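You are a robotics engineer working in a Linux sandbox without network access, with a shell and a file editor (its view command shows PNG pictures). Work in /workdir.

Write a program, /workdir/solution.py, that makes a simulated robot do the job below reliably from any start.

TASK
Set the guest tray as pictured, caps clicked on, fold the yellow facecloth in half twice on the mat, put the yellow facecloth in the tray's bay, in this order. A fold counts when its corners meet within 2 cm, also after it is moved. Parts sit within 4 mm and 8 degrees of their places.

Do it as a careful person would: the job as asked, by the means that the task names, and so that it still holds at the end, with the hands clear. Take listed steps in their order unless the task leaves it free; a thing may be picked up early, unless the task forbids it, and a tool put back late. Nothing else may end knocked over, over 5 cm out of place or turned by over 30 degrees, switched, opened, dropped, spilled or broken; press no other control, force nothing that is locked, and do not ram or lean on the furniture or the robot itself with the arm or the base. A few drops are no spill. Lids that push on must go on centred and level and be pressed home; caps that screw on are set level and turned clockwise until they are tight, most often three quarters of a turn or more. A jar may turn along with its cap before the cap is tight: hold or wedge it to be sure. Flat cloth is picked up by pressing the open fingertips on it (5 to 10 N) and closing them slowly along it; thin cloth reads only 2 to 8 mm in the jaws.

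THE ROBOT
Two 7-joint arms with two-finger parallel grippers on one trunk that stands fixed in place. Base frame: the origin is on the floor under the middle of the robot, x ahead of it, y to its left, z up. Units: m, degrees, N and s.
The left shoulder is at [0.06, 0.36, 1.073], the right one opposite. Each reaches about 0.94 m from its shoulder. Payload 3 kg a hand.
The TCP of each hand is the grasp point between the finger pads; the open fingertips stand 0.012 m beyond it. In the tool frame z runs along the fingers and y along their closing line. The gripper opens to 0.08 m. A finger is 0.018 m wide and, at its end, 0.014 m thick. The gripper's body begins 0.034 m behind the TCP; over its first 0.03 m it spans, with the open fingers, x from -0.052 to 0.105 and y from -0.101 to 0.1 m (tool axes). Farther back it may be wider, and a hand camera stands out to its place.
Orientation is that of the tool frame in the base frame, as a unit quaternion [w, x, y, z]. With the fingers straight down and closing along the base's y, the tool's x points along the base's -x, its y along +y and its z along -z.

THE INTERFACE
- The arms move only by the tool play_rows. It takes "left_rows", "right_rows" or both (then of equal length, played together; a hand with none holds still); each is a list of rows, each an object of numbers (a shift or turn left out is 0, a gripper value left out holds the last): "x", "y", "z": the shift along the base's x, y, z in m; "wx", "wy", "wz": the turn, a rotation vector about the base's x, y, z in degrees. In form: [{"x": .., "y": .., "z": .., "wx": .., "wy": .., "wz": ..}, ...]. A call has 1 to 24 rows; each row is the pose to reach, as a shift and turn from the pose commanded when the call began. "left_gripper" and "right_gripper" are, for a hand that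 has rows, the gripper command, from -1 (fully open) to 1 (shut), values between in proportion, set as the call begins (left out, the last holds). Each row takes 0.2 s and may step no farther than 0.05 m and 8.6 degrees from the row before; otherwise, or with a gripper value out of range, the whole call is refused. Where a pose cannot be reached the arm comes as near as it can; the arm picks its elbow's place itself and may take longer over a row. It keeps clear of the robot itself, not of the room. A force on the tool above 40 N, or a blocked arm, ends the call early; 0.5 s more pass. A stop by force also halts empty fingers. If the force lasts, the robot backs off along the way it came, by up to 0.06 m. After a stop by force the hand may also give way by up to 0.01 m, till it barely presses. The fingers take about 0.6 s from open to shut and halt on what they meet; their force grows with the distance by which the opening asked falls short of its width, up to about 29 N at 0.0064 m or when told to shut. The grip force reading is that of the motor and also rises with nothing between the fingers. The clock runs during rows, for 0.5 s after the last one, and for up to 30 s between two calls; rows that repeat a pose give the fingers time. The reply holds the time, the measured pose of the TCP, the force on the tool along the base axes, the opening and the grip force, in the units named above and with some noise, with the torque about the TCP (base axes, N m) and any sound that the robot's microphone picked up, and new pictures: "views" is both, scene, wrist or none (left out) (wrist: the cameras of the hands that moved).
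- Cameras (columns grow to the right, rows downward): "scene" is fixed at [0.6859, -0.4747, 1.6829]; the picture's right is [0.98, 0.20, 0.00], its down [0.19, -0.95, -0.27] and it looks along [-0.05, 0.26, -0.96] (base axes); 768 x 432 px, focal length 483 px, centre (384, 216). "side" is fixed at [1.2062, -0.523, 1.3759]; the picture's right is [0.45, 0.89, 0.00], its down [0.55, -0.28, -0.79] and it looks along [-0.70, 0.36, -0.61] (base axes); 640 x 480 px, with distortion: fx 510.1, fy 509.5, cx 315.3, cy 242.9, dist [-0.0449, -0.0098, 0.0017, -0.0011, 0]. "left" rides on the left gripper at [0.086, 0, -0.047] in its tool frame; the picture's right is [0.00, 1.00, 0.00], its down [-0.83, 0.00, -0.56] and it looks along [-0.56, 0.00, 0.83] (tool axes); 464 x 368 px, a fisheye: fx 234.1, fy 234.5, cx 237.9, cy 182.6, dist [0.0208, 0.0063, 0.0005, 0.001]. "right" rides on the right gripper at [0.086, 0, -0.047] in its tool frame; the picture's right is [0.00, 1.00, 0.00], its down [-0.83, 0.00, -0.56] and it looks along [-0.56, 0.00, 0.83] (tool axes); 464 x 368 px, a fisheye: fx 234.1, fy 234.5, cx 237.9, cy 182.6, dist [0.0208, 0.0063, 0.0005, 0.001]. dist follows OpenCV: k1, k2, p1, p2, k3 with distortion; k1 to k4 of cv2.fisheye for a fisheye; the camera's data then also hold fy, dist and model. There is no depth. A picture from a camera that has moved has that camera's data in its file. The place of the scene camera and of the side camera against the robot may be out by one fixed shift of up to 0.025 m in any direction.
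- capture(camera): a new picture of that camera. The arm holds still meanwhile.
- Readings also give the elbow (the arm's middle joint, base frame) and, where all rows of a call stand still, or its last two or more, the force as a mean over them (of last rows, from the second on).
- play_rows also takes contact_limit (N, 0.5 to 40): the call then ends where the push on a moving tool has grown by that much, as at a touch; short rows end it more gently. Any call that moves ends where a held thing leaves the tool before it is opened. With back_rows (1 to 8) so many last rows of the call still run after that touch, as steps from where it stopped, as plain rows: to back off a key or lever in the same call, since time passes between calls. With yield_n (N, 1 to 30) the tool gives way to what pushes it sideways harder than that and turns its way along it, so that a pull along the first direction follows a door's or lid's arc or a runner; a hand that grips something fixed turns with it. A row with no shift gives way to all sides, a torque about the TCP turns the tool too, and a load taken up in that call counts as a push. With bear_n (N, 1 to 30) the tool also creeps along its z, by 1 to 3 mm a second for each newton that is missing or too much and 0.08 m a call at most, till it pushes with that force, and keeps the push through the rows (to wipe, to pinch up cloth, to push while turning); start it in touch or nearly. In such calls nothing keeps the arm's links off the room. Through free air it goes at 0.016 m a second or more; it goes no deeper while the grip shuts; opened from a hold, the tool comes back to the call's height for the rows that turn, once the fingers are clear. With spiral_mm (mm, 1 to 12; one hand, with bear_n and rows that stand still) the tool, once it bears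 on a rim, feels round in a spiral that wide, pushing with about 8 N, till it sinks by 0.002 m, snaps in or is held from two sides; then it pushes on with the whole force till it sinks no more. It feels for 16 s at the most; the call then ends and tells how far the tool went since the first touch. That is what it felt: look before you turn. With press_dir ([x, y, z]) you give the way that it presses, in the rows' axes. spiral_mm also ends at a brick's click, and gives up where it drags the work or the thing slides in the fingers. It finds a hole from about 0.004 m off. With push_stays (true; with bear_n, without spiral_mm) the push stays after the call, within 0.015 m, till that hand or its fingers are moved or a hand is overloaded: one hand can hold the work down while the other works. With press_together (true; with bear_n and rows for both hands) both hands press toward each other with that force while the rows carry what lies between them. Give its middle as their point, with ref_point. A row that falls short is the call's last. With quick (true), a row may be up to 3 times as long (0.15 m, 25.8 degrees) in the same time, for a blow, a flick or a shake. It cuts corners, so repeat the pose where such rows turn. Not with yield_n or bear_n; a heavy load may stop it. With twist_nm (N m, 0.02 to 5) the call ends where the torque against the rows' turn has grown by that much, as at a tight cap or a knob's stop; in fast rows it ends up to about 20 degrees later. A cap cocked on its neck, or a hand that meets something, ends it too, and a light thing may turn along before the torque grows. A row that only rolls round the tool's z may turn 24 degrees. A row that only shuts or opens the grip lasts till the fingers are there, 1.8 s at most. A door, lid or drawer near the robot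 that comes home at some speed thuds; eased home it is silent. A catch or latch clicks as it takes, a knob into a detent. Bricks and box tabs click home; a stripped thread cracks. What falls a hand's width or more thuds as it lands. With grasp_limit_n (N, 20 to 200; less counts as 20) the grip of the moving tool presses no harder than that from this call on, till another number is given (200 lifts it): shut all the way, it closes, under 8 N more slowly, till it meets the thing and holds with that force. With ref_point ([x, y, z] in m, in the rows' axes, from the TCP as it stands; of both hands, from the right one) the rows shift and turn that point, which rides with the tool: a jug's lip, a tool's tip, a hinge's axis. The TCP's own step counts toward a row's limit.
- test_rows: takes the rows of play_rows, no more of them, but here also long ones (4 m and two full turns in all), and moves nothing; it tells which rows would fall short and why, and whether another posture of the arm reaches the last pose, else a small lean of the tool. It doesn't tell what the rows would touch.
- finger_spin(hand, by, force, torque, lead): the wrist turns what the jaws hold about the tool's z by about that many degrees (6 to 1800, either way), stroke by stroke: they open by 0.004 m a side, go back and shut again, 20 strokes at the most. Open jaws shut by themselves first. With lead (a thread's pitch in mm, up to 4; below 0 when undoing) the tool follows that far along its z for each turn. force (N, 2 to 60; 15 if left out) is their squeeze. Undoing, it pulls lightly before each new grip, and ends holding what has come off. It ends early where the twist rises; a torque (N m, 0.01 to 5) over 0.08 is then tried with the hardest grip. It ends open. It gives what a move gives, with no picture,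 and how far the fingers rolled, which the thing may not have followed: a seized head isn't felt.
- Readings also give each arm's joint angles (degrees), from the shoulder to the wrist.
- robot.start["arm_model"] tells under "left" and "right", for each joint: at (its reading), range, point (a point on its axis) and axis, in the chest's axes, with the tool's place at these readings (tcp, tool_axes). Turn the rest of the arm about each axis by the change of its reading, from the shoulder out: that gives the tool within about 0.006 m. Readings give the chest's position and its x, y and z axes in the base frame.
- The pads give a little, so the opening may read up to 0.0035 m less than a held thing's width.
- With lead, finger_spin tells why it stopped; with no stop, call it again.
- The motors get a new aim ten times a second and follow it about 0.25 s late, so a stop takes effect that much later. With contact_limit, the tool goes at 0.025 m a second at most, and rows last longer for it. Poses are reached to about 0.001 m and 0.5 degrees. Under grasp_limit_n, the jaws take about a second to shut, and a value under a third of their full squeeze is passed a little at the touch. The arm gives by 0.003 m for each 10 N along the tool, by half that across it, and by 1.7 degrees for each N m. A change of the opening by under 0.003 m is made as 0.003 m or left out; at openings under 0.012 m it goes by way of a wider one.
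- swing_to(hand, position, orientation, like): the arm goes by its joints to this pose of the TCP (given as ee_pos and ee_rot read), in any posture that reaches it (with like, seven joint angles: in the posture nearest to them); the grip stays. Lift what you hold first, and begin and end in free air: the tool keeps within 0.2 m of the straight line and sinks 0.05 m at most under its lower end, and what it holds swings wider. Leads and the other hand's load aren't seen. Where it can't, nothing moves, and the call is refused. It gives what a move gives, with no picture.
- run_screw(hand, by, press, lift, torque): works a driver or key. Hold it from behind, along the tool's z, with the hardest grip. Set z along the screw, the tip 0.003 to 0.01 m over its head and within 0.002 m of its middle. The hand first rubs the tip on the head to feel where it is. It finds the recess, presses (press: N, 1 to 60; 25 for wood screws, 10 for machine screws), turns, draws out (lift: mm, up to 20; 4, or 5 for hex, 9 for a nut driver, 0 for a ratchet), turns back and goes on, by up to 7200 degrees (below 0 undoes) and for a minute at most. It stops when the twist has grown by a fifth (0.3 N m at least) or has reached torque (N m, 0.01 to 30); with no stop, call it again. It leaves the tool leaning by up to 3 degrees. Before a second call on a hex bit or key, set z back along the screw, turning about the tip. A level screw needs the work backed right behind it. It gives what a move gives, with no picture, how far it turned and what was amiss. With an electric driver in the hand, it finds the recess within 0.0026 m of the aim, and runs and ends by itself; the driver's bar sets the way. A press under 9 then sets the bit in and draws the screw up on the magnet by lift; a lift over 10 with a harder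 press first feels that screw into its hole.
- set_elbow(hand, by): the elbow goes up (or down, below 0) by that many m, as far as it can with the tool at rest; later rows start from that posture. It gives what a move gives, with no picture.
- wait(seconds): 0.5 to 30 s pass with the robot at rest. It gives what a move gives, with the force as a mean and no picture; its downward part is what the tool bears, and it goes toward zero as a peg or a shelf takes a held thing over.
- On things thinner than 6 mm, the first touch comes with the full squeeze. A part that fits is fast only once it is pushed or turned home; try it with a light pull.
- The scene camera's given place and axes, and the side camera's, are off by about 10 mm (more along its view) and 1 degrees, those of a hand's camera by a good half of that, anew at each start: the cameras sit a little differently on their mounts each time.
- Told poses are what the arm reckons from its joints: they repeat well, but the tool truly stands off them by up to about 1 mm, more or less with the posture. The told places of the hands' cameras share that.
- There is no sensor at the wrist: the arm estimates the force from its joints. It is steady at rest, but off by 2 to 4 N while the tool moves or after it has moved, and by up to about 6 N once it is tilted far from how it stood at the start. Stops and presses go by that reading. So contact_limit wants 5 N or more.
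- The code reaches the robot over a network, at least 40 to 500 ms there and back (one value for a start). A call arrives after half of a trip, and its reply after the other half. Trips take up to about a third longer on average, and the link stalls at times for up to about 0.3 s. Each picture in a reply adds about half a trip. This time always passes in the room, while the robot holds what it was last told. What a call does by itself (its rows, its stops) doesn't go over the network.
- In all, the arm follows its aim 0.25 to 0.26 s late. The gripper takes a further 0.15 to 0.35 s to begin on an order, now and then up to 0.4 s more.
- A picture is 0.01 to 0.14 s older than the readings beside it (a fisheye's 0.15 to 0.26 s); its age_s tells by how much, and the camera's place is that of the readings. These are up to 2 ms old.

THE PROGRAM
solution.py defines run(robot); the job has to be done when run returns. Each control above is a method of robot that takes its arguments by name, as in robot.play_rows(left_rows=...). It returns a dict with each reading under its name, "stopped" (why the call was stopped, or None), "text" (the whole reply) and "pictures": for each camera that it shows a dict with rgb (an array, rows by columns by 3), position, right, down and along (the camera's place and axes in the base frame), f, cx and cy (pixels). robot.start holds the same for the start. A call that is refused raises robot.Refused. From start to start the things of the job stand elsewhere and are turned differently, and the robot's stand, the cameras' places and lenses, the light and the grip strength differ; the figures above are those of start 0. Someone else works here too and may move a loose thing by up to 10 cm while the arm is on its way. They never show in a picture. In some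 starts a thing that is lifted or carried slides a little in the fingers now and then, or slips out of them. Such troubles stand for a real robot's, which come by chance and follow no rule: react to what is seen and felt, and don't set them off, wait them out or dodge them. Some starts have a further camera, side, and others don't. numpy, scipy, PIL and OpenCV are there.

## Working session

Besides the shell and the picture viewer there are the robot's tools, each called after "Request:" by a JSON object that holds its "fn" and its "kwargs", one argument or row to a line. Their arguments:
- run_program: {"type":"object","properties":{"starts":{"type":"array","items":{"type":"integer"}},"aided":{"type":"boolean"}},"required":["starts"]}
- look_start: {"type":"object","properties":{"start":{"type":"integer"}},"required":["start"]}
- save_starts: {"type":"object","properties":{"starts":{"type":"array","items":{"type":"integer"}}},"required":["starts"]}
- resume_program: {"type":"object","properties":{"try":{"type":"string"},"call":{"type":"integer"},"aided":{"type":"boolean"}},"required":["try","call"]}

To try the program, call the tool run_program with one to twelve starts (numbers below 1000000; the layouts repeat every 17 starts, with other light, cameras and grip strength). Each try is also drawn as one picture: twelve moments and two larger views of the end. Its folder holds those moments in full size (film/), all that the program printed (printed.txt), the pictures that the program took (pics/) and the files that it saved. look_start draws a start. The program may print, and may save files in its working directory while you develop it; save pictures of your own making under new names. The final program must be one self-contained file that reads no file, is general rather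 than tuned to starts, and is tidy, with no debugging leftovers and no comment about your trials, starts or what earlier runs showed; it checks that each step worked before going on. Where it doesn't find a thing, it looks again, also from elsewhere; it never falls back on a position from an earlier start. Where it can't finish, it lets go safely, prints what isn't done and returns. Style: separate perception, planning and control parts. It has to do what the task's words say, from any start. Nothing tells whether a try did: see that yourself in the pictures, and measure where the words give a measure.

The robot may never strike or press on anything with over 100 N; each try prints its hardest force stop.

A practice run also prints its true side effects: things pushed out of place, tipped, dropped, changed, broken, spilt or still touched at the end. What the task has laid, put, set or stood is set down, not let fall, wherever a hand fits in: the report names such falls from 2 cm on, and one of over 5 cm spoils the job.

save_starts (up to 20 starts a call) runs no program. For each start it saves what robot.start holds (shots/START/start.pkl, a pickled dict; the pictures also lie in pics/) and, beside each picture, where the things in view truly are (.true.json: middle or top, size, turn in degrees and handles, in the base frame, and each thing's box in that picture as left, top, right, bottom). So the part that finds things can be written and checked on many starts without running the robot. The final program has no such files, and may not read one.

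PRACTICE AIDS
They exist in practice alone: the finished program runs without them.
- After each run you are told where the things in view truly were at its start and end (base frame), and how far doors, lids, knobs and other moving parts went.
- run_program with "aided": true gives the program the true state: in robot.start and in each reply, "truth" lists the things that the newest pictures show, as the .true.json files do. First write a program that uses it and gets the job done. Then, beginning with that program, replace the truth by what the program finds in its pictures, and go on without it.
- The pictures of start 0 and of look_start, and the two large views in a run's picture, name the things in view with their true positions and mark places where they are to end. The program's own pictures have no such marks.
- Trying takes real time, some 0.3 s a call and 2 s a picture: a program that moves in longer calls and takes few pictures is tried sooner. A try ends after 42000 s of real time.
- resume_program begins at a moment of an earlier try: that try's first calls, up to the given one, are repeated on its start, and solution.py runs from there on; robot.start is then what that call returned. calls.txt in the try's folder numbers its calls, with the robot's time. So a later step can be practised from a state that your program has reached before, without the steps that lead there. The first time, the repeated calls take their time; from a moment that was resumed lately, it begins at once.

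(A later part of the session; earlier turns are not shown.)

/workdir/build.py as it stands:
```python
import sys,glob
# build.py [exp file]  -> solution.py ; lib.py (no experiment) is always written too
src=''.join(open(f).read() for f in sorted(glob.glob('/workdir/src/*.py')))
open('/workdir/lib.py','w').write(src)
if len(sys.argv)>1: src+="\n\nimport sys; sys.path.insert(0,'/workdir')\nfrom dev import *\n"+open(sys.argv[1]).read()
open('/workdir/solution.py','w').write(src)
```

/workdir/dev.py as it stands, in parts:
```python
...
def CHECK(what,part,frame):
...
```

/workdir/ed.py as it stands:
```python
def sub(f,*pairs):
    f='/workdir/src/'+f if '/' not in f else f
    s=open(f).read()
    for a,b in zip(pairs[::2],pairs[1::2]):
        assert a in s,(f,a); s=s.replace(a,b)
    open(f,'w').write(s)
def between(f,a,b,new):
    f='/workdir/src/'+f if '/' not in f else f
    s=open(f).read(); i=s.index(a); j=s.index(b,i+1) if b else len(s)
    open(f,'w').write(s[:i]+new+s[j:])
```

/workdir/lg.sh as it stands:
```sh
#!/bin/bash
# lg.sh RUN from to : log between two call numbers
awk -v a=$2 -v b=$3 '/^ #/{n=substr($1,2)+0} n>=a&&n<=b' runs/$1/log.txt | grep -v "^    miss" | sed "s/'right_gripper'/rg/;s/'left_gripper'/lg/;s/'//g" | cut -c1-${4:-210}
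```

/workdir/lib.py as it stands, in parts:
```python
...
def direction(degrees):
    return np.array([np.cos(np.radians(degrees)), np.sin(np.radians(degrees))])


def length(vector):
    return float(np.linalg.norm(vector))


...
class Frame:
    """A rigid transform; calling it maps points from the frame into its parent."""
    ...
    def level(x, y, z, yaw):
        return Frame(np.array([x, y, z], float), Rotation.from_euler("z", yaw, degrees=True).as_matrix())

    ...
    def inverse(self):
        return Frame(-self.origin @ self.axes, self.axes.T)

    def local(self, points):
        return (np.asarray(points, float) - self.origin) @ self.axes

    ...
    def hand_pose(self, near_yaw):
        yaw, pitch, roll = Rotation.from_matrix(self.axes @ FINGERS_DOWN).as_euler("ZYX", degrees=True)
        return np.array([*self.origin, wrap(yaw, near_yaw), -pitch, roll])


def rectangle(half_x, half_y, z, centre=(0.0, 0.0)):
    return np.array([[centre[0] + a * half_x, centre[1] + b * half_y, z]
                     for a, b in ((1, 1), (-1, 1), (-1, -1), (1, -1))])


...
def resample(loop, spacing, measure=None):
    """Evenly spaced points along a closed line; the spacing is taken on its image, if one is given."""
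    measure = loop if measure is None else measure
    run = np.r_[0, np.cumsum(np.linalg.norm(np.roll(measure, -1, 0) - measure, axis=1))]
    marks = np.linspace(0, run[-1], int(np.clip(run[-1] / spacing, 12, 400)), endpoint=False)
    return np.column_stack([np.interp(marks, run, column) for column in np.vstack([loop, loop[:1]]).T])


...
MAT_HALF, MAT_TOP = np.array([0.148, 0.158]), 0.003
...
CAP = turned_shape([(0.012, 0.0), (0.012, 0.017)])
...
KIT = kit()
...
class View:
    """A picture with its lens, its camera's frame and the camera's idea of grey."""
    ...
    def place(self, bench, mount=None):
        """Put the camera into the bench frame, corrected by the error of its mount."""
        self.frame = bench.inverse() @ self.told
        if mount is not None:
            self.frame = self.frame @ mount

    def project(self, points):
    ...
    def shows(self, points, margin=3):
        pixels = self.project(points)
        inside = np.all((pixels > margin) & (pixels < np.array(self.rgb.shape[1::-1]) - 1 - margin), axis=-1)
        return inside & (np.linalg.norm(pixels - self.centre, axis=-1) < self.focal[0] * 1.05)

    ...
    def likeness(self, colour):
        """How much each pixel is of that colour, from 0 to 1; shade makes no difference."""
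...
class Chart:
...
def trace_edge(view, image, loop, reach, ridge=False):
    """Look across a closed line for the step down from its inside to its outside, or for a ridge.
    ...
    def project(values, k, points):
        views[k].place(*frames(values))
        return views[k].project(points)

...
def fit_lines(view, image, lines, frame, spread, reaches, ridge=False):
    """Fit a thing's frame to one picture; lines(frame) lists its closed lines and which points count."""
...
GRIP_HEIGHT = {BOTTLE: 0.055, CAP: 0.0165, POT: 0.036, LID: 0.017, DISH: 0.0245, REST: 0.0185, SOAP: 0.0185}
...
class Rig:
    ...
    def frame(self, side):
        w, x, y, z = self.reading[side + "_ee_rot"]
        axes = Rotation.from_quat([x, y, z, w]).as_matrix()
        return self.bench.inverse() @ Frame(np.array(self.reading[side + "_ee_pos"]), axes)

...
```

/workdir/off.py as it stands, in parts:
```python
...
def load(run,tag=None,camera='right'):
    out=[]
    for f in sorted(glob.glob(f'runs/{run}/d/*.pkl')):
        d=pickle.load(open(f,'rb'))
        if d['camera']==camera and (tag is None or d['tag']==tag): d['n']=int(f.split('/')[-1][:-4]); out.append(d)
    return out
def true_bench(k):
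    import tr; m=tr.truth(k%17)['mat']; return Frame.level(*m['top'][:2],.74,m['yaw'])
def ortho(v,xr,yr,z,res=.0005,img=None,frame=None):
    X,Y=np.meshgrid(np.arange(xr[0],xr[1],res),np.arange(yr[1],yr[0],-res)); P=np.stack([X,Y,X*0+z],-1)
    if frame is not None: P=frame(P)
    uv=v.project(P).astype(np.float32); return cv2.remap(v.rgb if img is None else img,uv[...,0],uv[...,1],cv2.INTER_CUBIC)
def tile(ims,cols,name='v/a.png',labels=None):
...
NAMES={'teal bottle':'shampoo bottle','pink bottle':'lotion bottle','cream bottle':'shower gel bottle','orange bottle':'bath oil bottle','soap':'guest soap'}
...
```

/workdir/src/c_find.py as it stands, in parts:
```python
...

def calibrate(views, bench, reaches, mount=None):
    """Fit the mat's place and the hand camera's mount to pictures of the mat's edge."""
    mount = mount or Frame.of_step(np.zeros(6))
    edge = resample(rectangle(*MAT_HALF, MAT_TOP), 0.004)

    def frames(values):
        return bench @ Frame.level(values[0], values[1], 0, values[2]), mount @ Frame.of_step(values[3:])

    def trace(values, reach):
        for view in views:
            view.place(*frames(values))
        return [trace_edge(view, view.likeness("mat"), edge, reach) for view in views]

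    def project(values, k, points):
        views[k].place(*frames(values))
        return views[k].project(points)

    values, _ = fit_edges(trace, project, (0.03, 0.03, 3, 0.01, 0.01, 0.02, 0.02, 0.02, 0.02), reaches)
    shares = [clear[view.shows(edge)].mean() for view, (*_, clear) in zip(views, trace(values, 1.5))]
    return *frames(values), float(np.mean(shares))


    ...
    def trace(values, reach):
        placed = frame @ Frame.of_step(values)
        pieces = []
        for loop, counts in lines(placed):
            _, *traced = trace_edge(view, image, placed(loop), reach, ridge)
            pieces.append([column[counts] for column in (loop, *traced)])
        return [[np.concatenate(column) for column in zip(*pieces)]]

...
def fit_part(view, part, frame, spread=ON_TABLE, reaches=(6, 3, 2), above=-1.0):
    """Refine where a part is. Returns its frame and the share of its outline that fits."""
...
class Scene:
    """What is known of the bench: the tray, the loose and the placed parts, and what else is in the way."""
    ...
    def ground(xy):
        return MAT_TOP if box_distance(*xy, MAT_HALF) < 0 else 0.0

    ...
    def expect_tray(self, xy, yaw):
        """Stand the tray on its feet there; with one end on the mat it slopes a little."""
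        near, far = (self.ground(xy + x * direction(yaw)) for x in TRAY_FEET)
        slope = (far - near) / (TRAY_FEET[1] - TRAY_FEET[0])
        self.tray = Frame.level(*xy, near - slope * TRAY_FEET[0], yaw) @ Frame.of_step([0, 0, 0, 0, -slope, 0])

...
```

```bash
cd /workdir && python - <<'E'
import glob,re,numpy as np
for r in sorted(glob.glob('runs/01[23]_start*')):
    L=open(r+'/log.txt').read().split('\n'); seen=None
    t=[float(m[1]) for l in L if (m:=re.search(r' t=([\d.]+)',l))]
    print(r[5:],'t',t[-1],'calls',len(t),'snaps',sum('snap' in l for l in L),'heard',[l.split('heard')[1][:30] for l in L if 'heard' in l and 'snap' not in l][:6])
    for i,l in enumerate(L):
        if m:=re.match(r'> CHECK seen (.*) err mm \[(.*?)\]',l): seen=np.array(m[2].split(),float)
        if m:=re.match(r'> CHECK held (.*) err mm \[(.*?)\] yaw (\S+).*true (\d+)',l):
            e=np.array(m[2].split(),float)
            if abs(e[2])>1.6 or np.hypot(*e[:2])>2.6 or int(m[4])>2: print('   ',m[1],e,'tilt',m[4],'seen',seen, L[i+1][8:60])
        if 'STOP' in l and 'held thing' in l: print('   LOST',l[:200])
E
```

```text
012_start0 t 54.6 calls 16 snaps 0 heard []
012_start13 t 516.2 calls 230 snaps 4 heard []
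    teal cap [-2.6  1.2 -0.7] tilt 0 seen [-0.1  3.1  0.5] refit 0.79 teal cap err mm [-4.3  0.7 -1.1] yaw -88.
    orange cap [-2.6  1.3  0.5] tilt 1 seen [-0.5  3.1  0.5] refit 0.73 orange cap err mm [-3.6  0.3  0.2] yaw 27
    soap rest [-0.   2.7  0. ] tilt 0 seen [-2.4 -0.1 -0. ] refit 0.72 soap rest err mm [-1.   2.9  0.3] yaw 1.0
    soap [0.2 2.7 0.4] tilt 1 seen [-0.8  2.6 -0. ] refit 0.89 soap err mm [-0.6  4.3 -0.4] yaw -0.5 til
    cotton pot [-1.1  3.5  0. ] tilt 0 seen [-1.   3.4 -0. ] refit 0.75 cotton pot err mm [-1.6  4.6 -1.4] yaw -8
    pot lid [-1.5  2.3  0.5] tilt 0 seen [-0.6  1.9 -0. ] refit 0.44 pot lid err mm [-1.9  0.9  1.9] yaw 34.1 
012_start3 t 47.3 calls 15 snaps 0 heard []
012_start8 t 607.9 calls 301 snaps 4 heard []
   LOST  #47 n=12 t=88.7  r [0.3273, 0.0125, 0.7799] F[1.4, 0.8, 0.1] w0.0 g20 STOP stopped in row 6 (right hand): the held thing left the tool; the commanded pose is now the measured one stopped in row 6 (ri
013_start0 t 615.8 calls 218 snaps 4 heard []
013_start1 t 664.9 calls 232 snaps 4 heard []
013_start10 t 602.9 calls 202 snaps 3 heard []
    orange bottle [ 0.6  0.4 11.7] tilt 1 seen [-0.1  0.7 -0. ] refit 0.11 [ 1.9 -0.3 -4.1] orange bottle err mm [-0
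    orange bottle [ 0.3  0.8 12.1] tilt 1 seen [-0.1  0.7 -0. ] refit 0.19 [ 0.2 -0.5 -1.7] orange bottle err mm [ 0
    orange bottle [-0.5  1.2 12.2] tilt 2 seen [-0.1  0.7 -0. ] refit 0.13 [ 0.2 -0.4 -2.4] orange bottle err mm [-2
    cream cap [-0.5  1.3  2.3] tilt 1 seen [-0.   1.7  0.5] refit 0.78 [-0.4  0.2 -2.6] cream cap err mm [-1.2  
013_start2 t 527.9 calls 221 snaps 4 heard []
013_start3 t 514.7 calls 205 snaps 4 heard []
    soap dish [ 1.1 -0.9 -0.9] tilt 6 seen [ 0.6 -1.5  0.5] refit 0.96 [-0.1  1.9  1. ] soap dish err mm [0.9 0.
013_start4 t 491.4 calls 209 snaps 4 heard []
013_start5 t 675.5 calls 207 snaps 2 heard []
    teal cap [ 0.1 -0.7  0.2] tilt 5 seen [-0.3 -1.   0.5] refit 0.75 [ 0.   1.3 -2. ] teal cap err mm [ 0.6  1
    teal cap [-0.1 -0.9 -0.3] tilt 5 seen [-0.3 -1.   0.5] refit 0.74 [ 0.2  1.1 -2.1] teal cap err mm [ 0.7  0
    pink cap [-0.9 -1.   2. ] tilt 1 seen [-1.1 -0.8  0.5] refit 0.80 [ 0.2  0.4 -4. ] pink cap err mm [-0.2 -0
   LOST  #230 n=14 t=587.4  r [0.4756, -0.133, 0.8045] F[1.8, -0.8, -0.1] w19.3 g0 STOP stopped in row 14 (right hand): the held thing left the tool; the commanded pose is now the measured one stopped in row 
013_start6 t 566.8 calls 201 snaps 3 heard []
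013_start7 t 608.7 calls 249 snaps 4 heard []
    pink bottle [-3.1  0.7  0.2] tilt 1 seen [-2.1 -1.1 -0. ] refit 0.61 [-0.4  1.  -2.6] pink bottle err mm [-2.9
013_start9 t 615.9 calls 271 snaps 4 heard []
    cream bottle [-2.5  0.8  0.1] tilt 1 seen [-2.4  2.2 -0. ] refit 0.74 [-0.6 -0.   0.8] cream bottle err mm [ 1.
    pink cap [-2.6  0.4  0.4] tilt 1 seen [-2.6  1.5  0.5] refit 0.88 [-0.8  0.3 -0.3] pink cap err mm [-3.8 -0
    soap dish [-1.9  0.8  2.6] tilt 1 seen [-2.9  1.9  0.5] refit 0.96 [-0.7  0.6 -2.6] soap dish err mm [-2.7  
    soap dish [-2.1  0.3  2.5] tilt 1 seen [-2.9  1.9  0.5] refit 0.97 [-1.   0.6 -2.2] soap dish err mm [-3.1  
```

```bash
cd /workdir && ./lg.sh 013_start5 222 240 230; echo; ./lg.sh 012_start8 43 50 200; cat runs/013_start5/printed.txt | head; ls runs/013_start5
```

```text
 #222 n=5 t=568.6  r [0.5927, -0.2648, 0.8389] F[0.2, 0.3, 1.5] w10.4 g0  
> move soap dish True [ 0.      0.      0.0245 90.      0.      0.    ] 0.0800 [0.0583 0.0322]
 #223 n=18 t=573.1 {rg: -1.0} r [0.6168, -0.2829, 0.8451] F[2.6, -1.2, 1.4] w79.7 g0  
 #224 capture right move soap dish
> CHECK seen soap dish err mm [-0.8 -0.6  0.5] yaw -0.1 tilt est 0.0 true 0
 #225 n=1 t=574.8  r [0.6162, -0.2816, 0.8449] F[2.3, -1.3, 0.7] w79.7 g0  
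 #226 n=5 t=578.8 {contact_limit: 10} r [0.6156, -0.282, 0.7648] F[1.2, 0.4, 0.0] w79.7 g0  
 #227 n=5 t=581.0 {rg: 1.0} r [0.6154, -0.2819, 0.7649] F[0.9, 0.4, 0.0] w69.3 g39  
 #228 n=1 t=582.0  r [0.6154, -0.2819, 0.7649] F[1.0, 0.3, 0.0] w69.3 g39  
 #229 n=2 t=583.3  r [0.6155, -0.2816, 0.7771] F[2.6, -0.1, -1.0] w69.3 g39  
 #230 n=14 t=587.4  r [0.4756, -0.133, 0.8045] F[1.8, -0.8, -0.1] w19.3 g0 STOP stopped in row 14 (right hand): the held thing left the tool; the commanded pose is now the measured one stopped in row 14 (right hand): the held thin
 #231 n=5 t=589.8 {rg: -0.925} r [0.4757, -0.1331, 0.8045] F[1.4, -0.6, 0.4] w76.9 g0  
 #232 n=5 t=591.7  r [0.4753, -0.1337, 0.8848] F[0.9, -0.6, -0.4] w76.9 g0  
 #233 n=7 t=593.9 {rg: -1.0} r [0.4973, -0.2213, 0.9234] F[-0.3, -0.4, 1.5] w79.9 g0  
 #234 capture right move soap dish
 #235 n=10 t=597.3 {rg: -1.0} r [0.5815, -0.2379, 0.9227] F[-2.0, 1.1, 0.9] w79.9 g0  
 #236 capture right move soap dish
 #237 n=7 t=600.0 {rg: -1.0} r [0.7018, -0.2633, 0.9229] F[1.3, 0.5, -1.6] w79.9 g0  
 #238 capture right move soap dish
 #239 n=6 t=602.6 {rg: -1.0} r [0.8322, -0.2624, 0.9226] F[2.6, 0.0, -1.6] w79.9 g0  
 #240 capture right move soap dish

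 #43 n=5 t=82.4 {rg: 1.0} r [0.6001, 0.0141, 0.7609] F[1.2, 0.3, -0.2] w4.0 g25  
 #44 n=1 t=83.2  r [0.6001, 0.0141, 0.7609] F[1.1, 0.2, -0.2] w4.0 g25  
 #45 n=2 t=84.2  r [0.6002, 0.016, 0.7751] F[3.7, -2.5, -2.8] w4.0 g25  
 #46 n=12 t=87.1  r [0.4135, 0.014, 0.7776] F[0.8, -0.8, -4.3] w4.0 g25  
 #47 n=12 t=88.7  r [0.3273, 0.0125, 0.7799] F[1.4, 0.8, 0.1] w0.0 g20 STOP stopped in row 6 (right hand): the held thing left the tool; the commanded pose is now the measured one stopped in row 6 (ri
 #48 n=3 t=89.9 {contact_limit: 14} r [0.3266, 0.0123, 0.7631] F[1.7, -0.6, -0.3] w0.0 g19  
 #49 n=5 t=91.9 {rg: 0.25} r [0.3266, 0.0125, 0.7633] F[1.2, -0.3, -0.4] w30.1 g0  
 #50 n=4 t=93.3  r [0.3268, 0.0122, 0.8235] F[2.0, -0.1, -0.4] w30.1 g0  
the soap dish cannot be reached
calls.txt
d
film.png
log.txt
printed.txt
solution.py
```

```bash
cd /workdir && cat > cal.py <<'E'
from off import *
import dev
def truth_frames(d,bench):
    out={}; T=d['truth'] or []
    return T
def tpart(d,part,bench,near=None):
    T=d['truth'] or []
    if part.shape is CAP: c=[x for x in T if x['name']=='bottle cap']; c=sorted(c,key=lambda x:np.linalg.norm(bench.local(x['centre'])[:2]-near))
    else: c=[x for x in T if x['name']==NAMES.get(part.name,part.name)]
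    if not c: return None
    p=bench.local(c[0]['centre']); return Frame.level(p[0],p[1],p[2]-part.shape.height/2,c[0]['yaw']-bench.yaw)
def ttray(d,bench):
    c=[x for x in d['truth'] or [] if x['name']=="tray's bay"]
    if not c: return None
    s=Scene(); s.expect_tray(bench.local(c[0]['top'])[:2],c[0]['yaw']-bench.yaw); return s.tray
def hand(d,bench):
    r=d['reading']; w,x,y,z=r['right_ee_rot']; return bench.inverse()@Frame(np.array(r['right_ee_pos']),Rotation.from_quat([x,y,z,w]).as_matrix())
def seen_errors(D,bench,mount):
    E=[]
    for d in D:
        if d['tag'].startswith('move') and d['reading']['right_finger_force']<5:
            part=[p for p in KIT if p.name==d['tag'][5:]][0]; H=hand(d,bench)
            t=tpart(d,part,bench,H.xy)
            if t is None or length(t.xy-H.xy)>.02 or H.axes[2,2]>-.99 or H.origin[2]>.145 or abs(t.origin[2])>.004: continue
            v=View(d['picture'],bench,mount,d['greys']['right']); t.origin[2]=Scene.ground(t.xy)
            f,sh=fit_part(v,part,t)
            if sh>part.shape.sure: E.append([*((f.origin-t.origin)@H.axes)[:2]*1000,*(f.xy-t.xy)*1000,H.hand_pose(0)[3]])
    return np.array(E)
def split(E):
    "tool-frame and bench-frame part of the error"
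    A=[];b=[]
    for e in E:
        c,s=direction(e[4]); A+=[[c,-s,1,0],[s,c,0,1]]; b+=list(e[2:4])
    A=np.array(A);b=np.array(b); x=np.linalg.solve(A.T@A+np.eye(4)*.3,A.T@b); return x,np.std(A@x-b)
RUNS=['012_start13','012_start8']+['013_start%d'%k for k in (0,1,2,3,4,5,6,7,9,10)]
if __name__=='__main__':
  for r in RUNS:
    D=load(r); C=D[:6]; grey=D[6]['greys']['right']
    out=r[4:].ljust(8)
    views=[View(d['picture'],Frame(*d['bench']),None,grey) for d in C]
    for bench,mount in ((Frame(*D[6]['bench']),Frame(*D[6]['mounts']['right'])),calibrate(views,Frame(*C[0]['bench']),(45,30,20,12,6,3,2,2))[:2]):
        E=seen_errors(D,bench,mount); x,s=split(E)
        out+=' | n%d tool %s rms %.1f split %s %.1f'%(len(E),np.median(E[:,:2],0).round(1),np.sqrt((E[:,:2]**2).sum(1).mean()),x.round(1),s)
    print(out,flush=True)
E
python - <<'E'
from ed import *
sub('c_find.py','''        return [trace_edge(view, view.likeness("mat"), edge, reach) for view in views]
''','''        return [trace_edge(view, view.likeness("mat"), mat_outline(view), reach) for view in views]
''','''    edge = resample(rectangle(*MAT_HALF, MAT_TOP), 0.004)

    def frames''','''
    def frames''','''    shares = [clear[view.shows(edge)].mean() for view, (*_, clear) in zip(views, trace(values, 1.5))]''','''    shares = [clear[view.shows(edge)].mean() for view, (edge, *_, clear) in zip(views, trace(values, 1.5))]''',
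'''def calibrate(views''','''def mat_outline(view):
    """The mat's upper edge, or its lower one where the camera sees its side."""
    edge = resample(rectangle(*MAT_HALF, MAT_TOP), 0.004)
    outward = np.sign(edge[:, :2]) * np.isclose(np.abs(edge[:, :2]), MAT_HALF)
    edge[np.sum((view.frame.xy - edge[:, :2]) * outward, axis=1) > 0, 2] = 0
    return edge


def calibrate(views''')
E
python build.py && time ./py cal.py
```

```text
start13  | n14 tool [-2.1  0.3] rms 2.4 split [1.7 0.6 0.1 0.6] 0.5 | n14 tool [-0.7  0.3] rms 1.2 split [0.5 0.5 0.  0.5] 0.5
start8   | n15 tool [0.4 0.4] rms 1.2 split [ 0.4  1.1  0.2 -1.2] 0.7 | n15 tool [ 1.5 -0. ] rms 1.7 split [-0.6  0.7  0.1 -1.2] 0.7
start0   | n14 tool [-0.4  0.4] rms 0.8 split [ 0.4 -0.  -0.2  0.2] 0.4 | n14 tool [0.8 0.8] rms 1.2 split [-0.7  0.4 -0.3  0.2] 0.5
start1   | n14 tool [-0.3  1. ] rms 1.4 split [ 0.3  0.6 -0.3  0.4] 0.6 | n14 tool [0.4 0.8] rms 1.2 split [-0.4  0.5 -0.3  0.4] 0.5
start2   | n15 tool [-0.3  2. ] rms 2.1 split [ 0.1  1.1 -0.7  0.6] 0.4 | n15 tool [0.5 1.5] rms 1.8 split [-0.6  0.7 -0.7  0.5] 0.4
start3   | n14 tool [ 0.1 -0.1] rms 1.1 split [ 0.6  0.7  0.9 -1. ] 0.5 | n14 tool [1.1 0.2] rms 1.6 split [-0.3  0.9  0.8 -1. ] 0.5
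start4   | n13 tool [-0.4  1.2] rms 1.5 split [ 0.3  1.2 -0.   0.1] 0.4 | n13 tool [0.3 1. ] rms 1.2 split [-0.3  0.9 -0.   0.1] 0.4
start5   | n11 tool [ 1.5 -0.3] rms 1.8 split [-0.9  0.2 -0.1 -0.8] 0.5 | n11 tool [ 0.9 -0.1] rms 1.3 split [-0.5  0.3 -0.1 -0.7] 0.4
start6   | n7 tool [-0.3  0.3] rms 1.4 split [ 0.9  0.7  0.4 -0.4] 0.8 | n7 tool [0.5 0.5] rms 1.3 split [ 0.1  0.8  0.3 -0.5] 0.8
start7   | n14 tool [1.5 1.4] rms 2.1 split [-1.4  1.4 -0.  -0. ] 0.4 | n15 tool [1.  1.4] rms 1.8 split [-0.9  1.4 -0.1  0. ] 0.4
start9   | n22 tool [-2.2  2.3] rms 3.3 split [ 0.7  1.1 -1.2  1.5] 0.6 | n22 tool [-1.4  2.5] rms 3.0 split [ 0.   1.3 -1.2  1.4] 0.6
start10  | n13 tool [-1.2  0.1] rms 1.4 split [0.5 0.6 0.6 0.6] 0.3 | n13 tool [-0.5  0.3] rms 0.9 split [-0.1  0.8  0.6  0.6] 0.3
real	0m8.037s
user	0m7.872s
sys	0m0.268s
```

```bash
cd /workdir && cat > /tmp/c2.py <<'E'
from cal import *
import pickle
CAL={}
for r in RUNS:
    D=load(r); C=D[:6]; grey=D[6]['greys']['right']
    views=[View(d['picture'],Frame(*d['bench']),None,grey) for d in C]
    bench,mount,_=calibrate(views,Frame(*C[0]['bench']),(45,30,20,12,6,3,2,2)); CAL[r]=(bench.origin,bench.axes,mount.origin,mount.axes)
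    # corner residuals
    res=[]
    for v in views[1:4]:
        v.place(bench,mount); e=mat_outline(v); near=np.linalg.norm(e[:,:2]-MAT_HALF*[1,-1],axis=1)<.05
        f,sh=fit_lines(v,v.likeness('mat'),lambda p:[(e,near)],Frame.level(0,0,0,0),(.01,.01,0,0,0,0),(3,2),ridge=False); res.append((f.xy*1000).round(1))
    E={}
    for d in D:
        if d['tag'].startswith('move') and d['reading']['right_finger_force']>15:
            part=[p for p in KIT if p.name==d['tag'][5:]][0]; H=hand(d,bench)
            t=tpart(d,part,bench,H.xy)
            if t is None or length(t.xy-H.xy)>.02: continue
            v=View(d['picture'],bench,mount,grey)
            f,sh=fit_part(v,part,t,(.005,.005,0,0,0,.02))
            if sh>.5: E.setdefault(part.name.split()[-1],[]).append(H.local(f([0,0,GRIP_HEIGHT[part.shape]]))[1]*1000)
    print(r[4:],'age',np.round([d['picture']['age_s'] for d in C[:3]],2),*res,{k:round(float(np.median(x)),1) for k,x in E.items()})
pickle.dump(CAL,open('/tmp/cal.pkl','wb'))
E
./py /tmp/c2.py
```

```text
Traceback (most recent call last):
  File "/tmp/c2.py", line 4, in <module>
    for r in RUNS:
             ^^^^
NameError: name 'RUNS' is not defined
```

```bash
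cd /workdir && rm -f /tmp/*.py.bak; mv /tmp/c2.py /tmp/_c2.py; mkdir -p /tmp/old; for f in /tmp/*.py; do [ $f != /tmp/_c2.py ] && mv $f /tmp/old/; done; ./py /tmp/_c2.py
```

```text
start13 age [0.18 0.16 0.17] [ 0.9 -0.8] [ 0.2 -0.3] [ 0.1 -1.8] {'bottle': 1.0, 'cap': 1.1, 'rest': 1.0, 'soap': 1.0}
start8 age [0.2  0.23 0.22] [ 0.3 -0.1] [ 0.5 -0.2] [ 0.1 -1.1] {'cap': 0.6, 'rest': 0.6}
start0 age [0.2 0.2 0.2] [ 0.3 -0.5] [ 0.1 -1.4] [ 0.3 -1.6] {'bottle': 0.4, 'cap': 0.4, 'rest': 1.3, 'soap': 0.8}
start1 age [0.19 0.19 0.19] [ 0.4 -0.2] [ 0.1 -0.6] [-0.  -1.3] {'bottle': 1.0, 'cap': 1.3, 'dish': 1.9, 'rest': 1.2}
start2 age [0.2  0.21 0.2 ] [0.6 0. ] [ 0.2 -0.2] [ 0.1 -1.2] {'bottle': 0.7, 'cap': 0.6, 'dish': 1.0, 'rest': 1.2}
start3 age [0.22 0.22 0.23] [ 0.4 -0.4] [ 0.5 -0.2] [ 0.3 -1. ] {'bottle': 0.8, 'cap': 0.7, 'rest': 0.7, 'soap': 0.7}
start4 age [0.18 0.19 0.18] [ 0.2 -0.3] [ 0.1 -0.4] [ 0.1 -1.8] {'cap': 0.8, 'dish': 1.8, 'rest': 0.6, 'soap': 1.2}
start5 age [0.16 0.19 0.17] [ 1.1 -0.2] [ 0.6 -0.4] [ 0.4 -1.2] {'bottle': 0.6, 'cap': 0.7}
start6 age [0.24 0.23 0.22] [ 0.5 -0.6] [ 0.5 -0.2] [-0.1 -1.9] {'bottle': 0.8, 'cap': 1.1}
start7 age [0.21 0.22 0.23] [ 0.7 -0.4] [ 0.3 -1.3] [ 0.9 -1.3] {'bottle': 1.5, 'cap': 1.0, 'rest': 1.6, 'soap': 0.8}
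start9 age [0.23 0.23 0.24] [0.1 0. ] [-0.3 -0.2] [ 0.3 -1.8] {'bottle': 0.7, 'cap': 0.9, 'dish': 1.1}
start10 age [0.2  0.19 0.21] [ 0.6 -0.2] [ 0.4 -0.5] [-0.  -1.6] {'bottle': 0.9, 'cap': 1.0, 'rest': 1.1}
```

```bash
cd /workdir && cat > /tmp/_c3.py <<'E'
from cal import *
for r in RUNS[2:5]:
    D=load(r); out=[]
    for d in D[:16]:
        b=Frame(*d['bench']); H=hand(d,b); v=View(d['picture'],b,None,np.zeros(2))
        out.append((H.local(v.frame.origin)*1000))
    out=np.array(out); print(r); print((out-np.median(out,0)).round(1).T)
d=load('013_start0')[3]; b=Frame(*load('013_start0')[6]['bench']); m=Frame(*load('013_start0')[6]['mounts']['right'])
ims=[]
for k in (1,2,3):
    v=View(load('013_start0')[k]['picture'],b,m,None); p=v.project(np.array([.148,-.158,.003])).astype(int)
    ims.append(cv2.resize(v.rgb[p[1]-50:p[1]+50,p[0]-50:p[0]+50],None,fx=4,fy=4,interpolation=cv2.INTER_CUBIC))
tile(ims,3)
E
./py /tmp/_c3.py
```

```text
013_start0
[[ 0.1  0.   0.1 -0.4  0.  -0.1 -0.2 -0.2  0.  -0.3  0.   0.1  0.3 -0.  -0.3 -0. ]
 [ 0.3 -0.5 -0.   0.2  0.2  0.   0.  -0.2  0.2 -0.6 -0.3 -0.3 -0.1  0.2  0.2 -0.1]
 [ 0.1  0.2 -0.1 -0.3 -0.   0.3 -0.2 -0.6 -0.3 -0.2  0.3  0.   0.3  0.  -0.2  0.1]]
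013_start1
[[-0.1 -0.1  0.1  0.3  0.4 -0.1 -0.1 -0.   0.1  0.1  0.2 -0.1 -0.  -0.1  0.   0.1]
 [ 0.1  0.  -0.2  0.1  0.1 -0.2  0.1  0.4 -0.  -0.1 -0.5  0.  -0.  -0.4  0.4 -0.3]
 [-0.4 -0.1  0.1 -0.1  0.4  0.   0.1 -0.  -0.4 -0.   0.2 -0.1  0.   0.   0.1 -0.1]]
013_start2
[[-0.1  0.  -0.1 -0.2  0.2  0.1 -0.2  0.1 -0.  -0.2 -0.3  0.1  0.2  0.5 -0.1  0.1]
 [ 0.1  0.1  0.2 -0.  -0.3  0.1  0.3 -0.1 -0.2  0.2 -0.   0.2 -0.1 -0.   0.  -0.3]
 [ 0.   0.1 -0.   0.2 -0.1  0.2 -0.6 -0.2  0.3 -0.1 -0.2  0.2  0.   0.  -0.  -0.1]]
```

View /workdir/v/a.png

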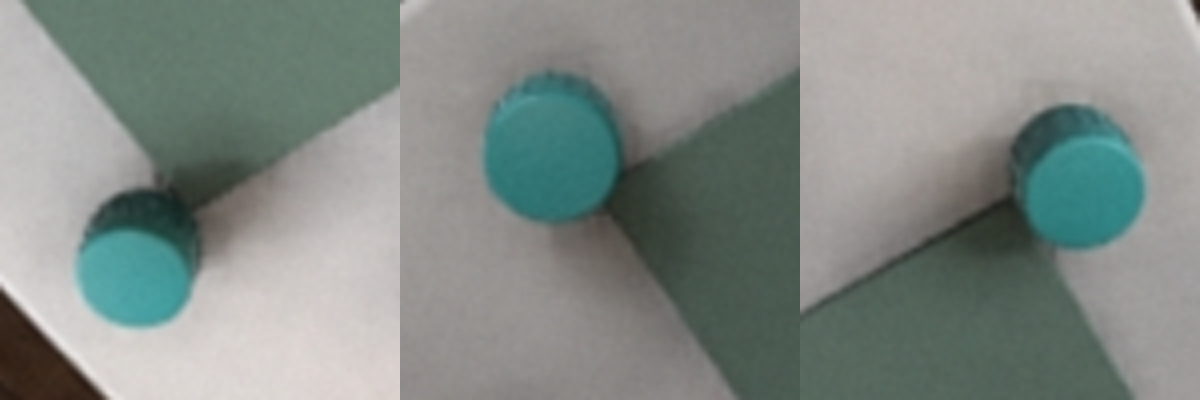

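```bash
cd /workdir && for r in runs/013_start*; do echo $r $(grep "tray error" $r/log.txt | cut -c14- | tr -d '\n'); done; grep -h "spiral_mm" runs/01[23]*/log.txt | sed 's/.*g[0-9]* //' | sed 's/[0-9.]\+/N/g' | sort | uniq -c | sort -rn | cut -c1-330; grep -h -A2 "gap after spiral" runs/013*/log.txt | grep spiral | awk '{printf "%d ", $5*1000}'; echo; grep -h -B3 "gap after press" runs/013*/log.txt | grep -v miss | awk '/bear_n/{s=($0~/snap/)?"S":"-"} /after press/{printf "%s%.1f ",s,$5*1000}'
```

```text
runs/013_start0 [ 0.3373 -0.0008] 0.0348right tray error [ 0.3373 -0.0008][-0.0018 -0.0002] 0.3629[-0.3385 0.0004] -0.0924 right tray error [-0.3385 0.0004][-0.001 0.0019] 0.6857
runs/013_start1 [0.3372 0.0017] 0.1415right tray error [0.3372 0.0017][-0.0019 -0.0008] 0.6183[-0.3384 -0.003 ] -0.0292 right tray error [-0.3384 -0.003 ][-0.0032 0.0009] 0.3635
runs/013_start10 [0.3371 0.0019] 0.0441right tray error [0.3371 0.0019][-0.0014 -0.0007] 0.1398[-0.3389 -0.0079] -2.1282 right tray error [-0.3389 -0.0079][-0.0027 -0.0002] 0.2272
runs/013_start2 [0.3366 0.0019] 0.1635right tray error [0.3366 0.0019][-0.0034 0.001 ] 0.5651[-0.34 -0. ] 0.2888 right tray error [-0.34 -0. ][-0.0021 0.0007] 0.7250
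runs/013_start3 [0.3373 0.003 ] 0.0865right tray error [0.3373 0.003 ][-0.0014 0.0002] 0.4918[-0.3398 -0.0015] 0.2581 right tray error [-0.3398 -0.0015][-0.0015 0.0017] 0.2783
runs/013_start4 [0.3371 0.0025] 0.1599right tray error [0.3371 0.0025][-0.0002 -0.0006] 0.3790[-0.3379 -0.0018] -0.0776 right tray error [-0.3379 -0.0018][-0.0028 -0.0012] -0.2777
runs/013_start5 [0.3364 0.0016] 0.1516right tray error [0.3364 0.0016][-0.002 -0.0005] 0.1509[-0.3434 -0.0046] -1.5162 right tray error [-0.3434 -0.0046][-0.0017 0.0003] -0.1278
runs/013_start6 [0.3371 0.0027] 0.0772right tray error [0.3371 0.0027][-0.0017 0.0003] 0.1938[-0.3411 -0.0027] -0.0785 right tray error [-0.3411 -0.0027][-0.0006 -0.0005] 0.6236
runs/013_start7 [0.337 0.0008] -0.4323right tray error [0.337 0.0008][-0.0004 -0.0013] 0.2062[-0.338 -0.0047] 0.4099 right tray error [-0.338 -0.0047][-0.003 0.0009] 0.8509
runs/013_start9 [0.3374 0.0021] -0.0910right tray error [0.3374 0.0021][0.0006 0.0006] -0.2149[-0.3358 -0.0052] 0.1399 right tray error [-0.3358 -0.0052][-0.0009 -0.0015] -0.1294
      9 STOP stopped in row N (right hand): it sank and bears again, or is held from two sides; the commanded pose is now the measured one the right tool went since the first touch: [N, N, -N] | stopped in row N (right hand): it sank and bears again, or is held from two sides; the commanded pose is now the measured one
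      9 STOP stopped in row N (right hand): it sank and bears again, or is held from two sides; the commanded pose is now the measured one the right tool went since the first touch: [-N, -N, -N] | stops so far: N, the hardest at N N | stopped in row N (right hand): it sank and bears again, or is held from two sides; the commande
      8 STOP stopped in row N (right hand): it sank and bears again, or is held from two sides; the commanded pose is now the measured one the right tool went since the first touch: [N, -N, -N] | stopped in row N (right hand): it sank and bears again, or is held from two sides; the commanded pose is now the measured one
      8 STOP stopped in row N (right hand): it sank and bears again, or is held from two sides; the commanded pose is now the measured one the right tool went since the first touch: [-N, -N, -N] | stopped in row N (right hand): it sank and bears again, or is held from two sides; the commanded pose is now the measured one
      5  the right tool went since the first touch: [-N, -N, -N]
      4 STOP stopped in row N (right hand): it sank and bears again, or is held from two sides; the commanded pose is now the measured one the right tool went since the first touch: [N, -N, -N] | stops so far: N, the hardest at N N | stopped in row N (right hand): it sank and bears again, or is held from two sides; the commanded
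      4  the right tool went since the first touch: [N, N, N]
      3  the right tool went since the first touch: [-N, N, N]
      2 STOP stopped in row N (right hand): it sank and bears again, or is held from two sides; the commanded pose is now the measured one the right tool went since the first touch: [-N, N, -N] | stopped in row N (right hand): it sank and bears again, or is held from two sides; the commanded pose is now the measured one
      2  the right tool went since the first touch: [-N, N, -N]
      2  the right tool went since the first touch: [-N, -N, N]
      1 STOP stopped in row N (right hand): it sank and bears again, or is held from two sides; the commanded pose is now the measured one the right tool went since the first touch: [N, -N, -N] | heard: snap | stops so far: N, the hardest at N N | stopped in row N (right hand): it sank and bears again, or is held from two sides;
      1 STOP stopped in row N (right hand): it sank and bears again, or is held from two sides; the commanded pose is now the measured one the right tool went since the first touch: [-N, N, N] | stops so far: N, the hardest at N N | stopped in row N (right hand): it sank and bears again, or is held from two sides; the commanded 
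      1 STOP stopped in row N (right hand): it sank and bears again, or is held from two sides; the commanded pose is now the measured one the right tool went since the first touch: [-N, N, -N] | stops so far: N, the hardest at N N | stopped in row N (right hand): it sank and bears again, or is held from two sides; the commanded
      1 STOP stopped in row N (right hand): it sank and bears again, or is held from two sides; the commanded pose is now the measured one the right tool went since the first touch: [-N, -N, N] | stopped in row N (right hand): it sank and bears again, or is held from two sides; the commanded pose is now the measured one
      1  the right tool went since the first touch: [N, N, -N]
      1  the right tool went since the first touch: [N, -N, N] | stops so far: N, the hardest at N N
      1  the right tool went since the first touch: [N, -N, N]
1 0 1 0 1 0 0 0 0 0 0 0 1 0 1 0 8 0 1 0 0 0 13 0 33 0 34 0 13 0 0 0 9 0 1 0 0 0 0 1 0 0 0 1 0 9 0 2 0 1 0 14 0 9 0 0 0 1 0 1 0 9 0 0 0 20 0 0 0 21 0 20 0 20 0 12 0 12 0 12 0 0 0 0 0 0 0 0 0 0 0 1 0 0 0 1 1 0 9 0 0 0 0 0 1 0 1 0 3 0 2 0 2 0 
S-2.9 S0.0 S-2.3 S0.0 S0.5 S0.0 S-3.1 S0.0 --3.7 -0.0 S0.5 S0.0 S0.5 S0.0 S0.8 S0.0 S0.6 S0.0 -0.2 -0.0 S1.1 S0.0 S-0.6 S0.0 S2.6 S0.0 --22.2 -0.0 --1.2 -0.0 S0.7 S0.0 S1.1 S0.0 S0.8 S0.0 S-0.5 S0.0 -0.4 -0.0 S-3.7 S0.0 S-3.9 S0.0 S-3.1 S0.0 S-2.4 S0.0 --3.5 -0.0 S-2.1 S0.0 S-2.9 S0.0 S-2.7 S0.0 S-3.8 S0.0 --3.8 -0.0 S3.0 S0.0 S0.6 S0.0 --31.0 -0.0 S-4.1 S0.0 S0.9 S0.0 S-2.8 S0.0 S-2.0 S0.0 S-2.5 S0.0 S-1.4 S0.0 S-2.2 S0.0 --0.1 -0.0 S-1.3 S0.0 S0.8 S0.0 S-1.1 S0.0 S-2.5 S0.0 
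```

```bash
cd /workdir && grep "^> move" runs/013_start9/log.txt | tail -16 | cut -c1-120; grep "^> move" runs/013_start7/log.txt | grep -c False; grep -h "STOP" runs/013*/log.txt | grep -o "[0-9.]* N" | awk '$1>25' | sort -n | tr '\n' ' '; cat > /tmp/_s.py <<'E'
from off import *
ims=[]
for k in (0,1,3,6,9,13):
    im=cv2.imread(f'shots/{k}/pics/000_scene.png')[:,:,::-1]
    import pickle; st=pickle.load(open(f'shots/{k}/start.pkl','rb'))
    v=View(st['pictures']['scene'],true_bench(k)); ims.append(ortho(v,(-.2,.66),(-.24,.2),.01,.0014))
tile(ims,2,labels=[0,1,3,6,9,13])
E
./py /tmp/_s.py
```

```text
> move pink cap True [ 0.      0.      0.0165 90.      0.      0.    ] 0.0460 [0.0804 0.1228]
> move cream cap True [ 0.      0.      0.0165 90.      0.      0.    ] 0.0460 [0.1213 0.1228]
> move orange cap True [ 0.      0.      0.0165 75.      0.      0.    ] 0.0460 [0.1622 0.1229]
> move soap dish True [ 0.      0.      0.0245 90.      0.      0.    ] 0.0800 [0.0622 0.033 ]
> move soap rest False [0.     0.     0.0155 0.     0.     0.    ] 0.0640 [ 0.48  -0.138]
> move soap rest False [0.     0.     0.0155 0.     0.     0.    ] 0.0640 [ 0.48  -0.138]
> move soap rest False [0.     0.     0.0155 0.     0.     0.    ] 0.0640 [ 0.48  -0.138]
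> move soap rest False [0.     0.     0.0155 0.     0.     0.    ] 0.0640 [ 0.48  -0.138]
> move soap rest False [0.     0.     0.0155 0.     0.     0.    ] 0.0640 [ 0.48  -0.138]
> move soap rest False [0.     0.     0.0155 0.     0.     0.    ] 0.0640 [ 0.48  -0.138]
> move soap rest False [0.     0.     0.0155 0.     0.     0.    ] 0.0640 [ 0.48  -0.138]
> move soap rest False [0.     0.     0.0155 0.     0.     0.    ] 0.0640 [ 0.48  -0.138]
> move soap rest False [0.     0.     0.0155 0.     0.     0.    ] 0.0640 [ 0.48  -0.138]
> move soap rest False [0.     0.     0.0155 0.     0.     0.    ] 0.0640 [ 0.48  -0.138]
> move soap rest False [0.     0.     0.0155 0.     0.     0.    ] 0.0640 [ 0.48  -0.138]
> move soap rest False [0.     0.     0.0155 0.     0.     0.    ] 0.0640 [ 0.48  -0.138]
4
40 N 40 N 40 N 40 N 40 N 40 N 40 N 40 N 40 N 40 N 40 N 40 N 40 N 40 N 40 N 40 N 40 N 40 N 40 N 40 N 40 N 40 N 40 N 40 N 40 N 40 N 40 N 40 N 40 N 40 N 40 N 40 N 40 N 40 N 40 N 40 N 40 N 40 N 40 N 40 N 40 N 40 N 40 N 40 N 40 N 40 N 40 N 40 N 40 N 40 N 40 N 40 N 40 N 40 N 40 N 40 N 40 N 40 N 40 N 40 N 40 N 40 N 40 N 40 N 40 N 40 N 40 N 40 N 43 N 43 N 56 N 56 N 56 N 59 N 59 N 59 N 59 N 
```

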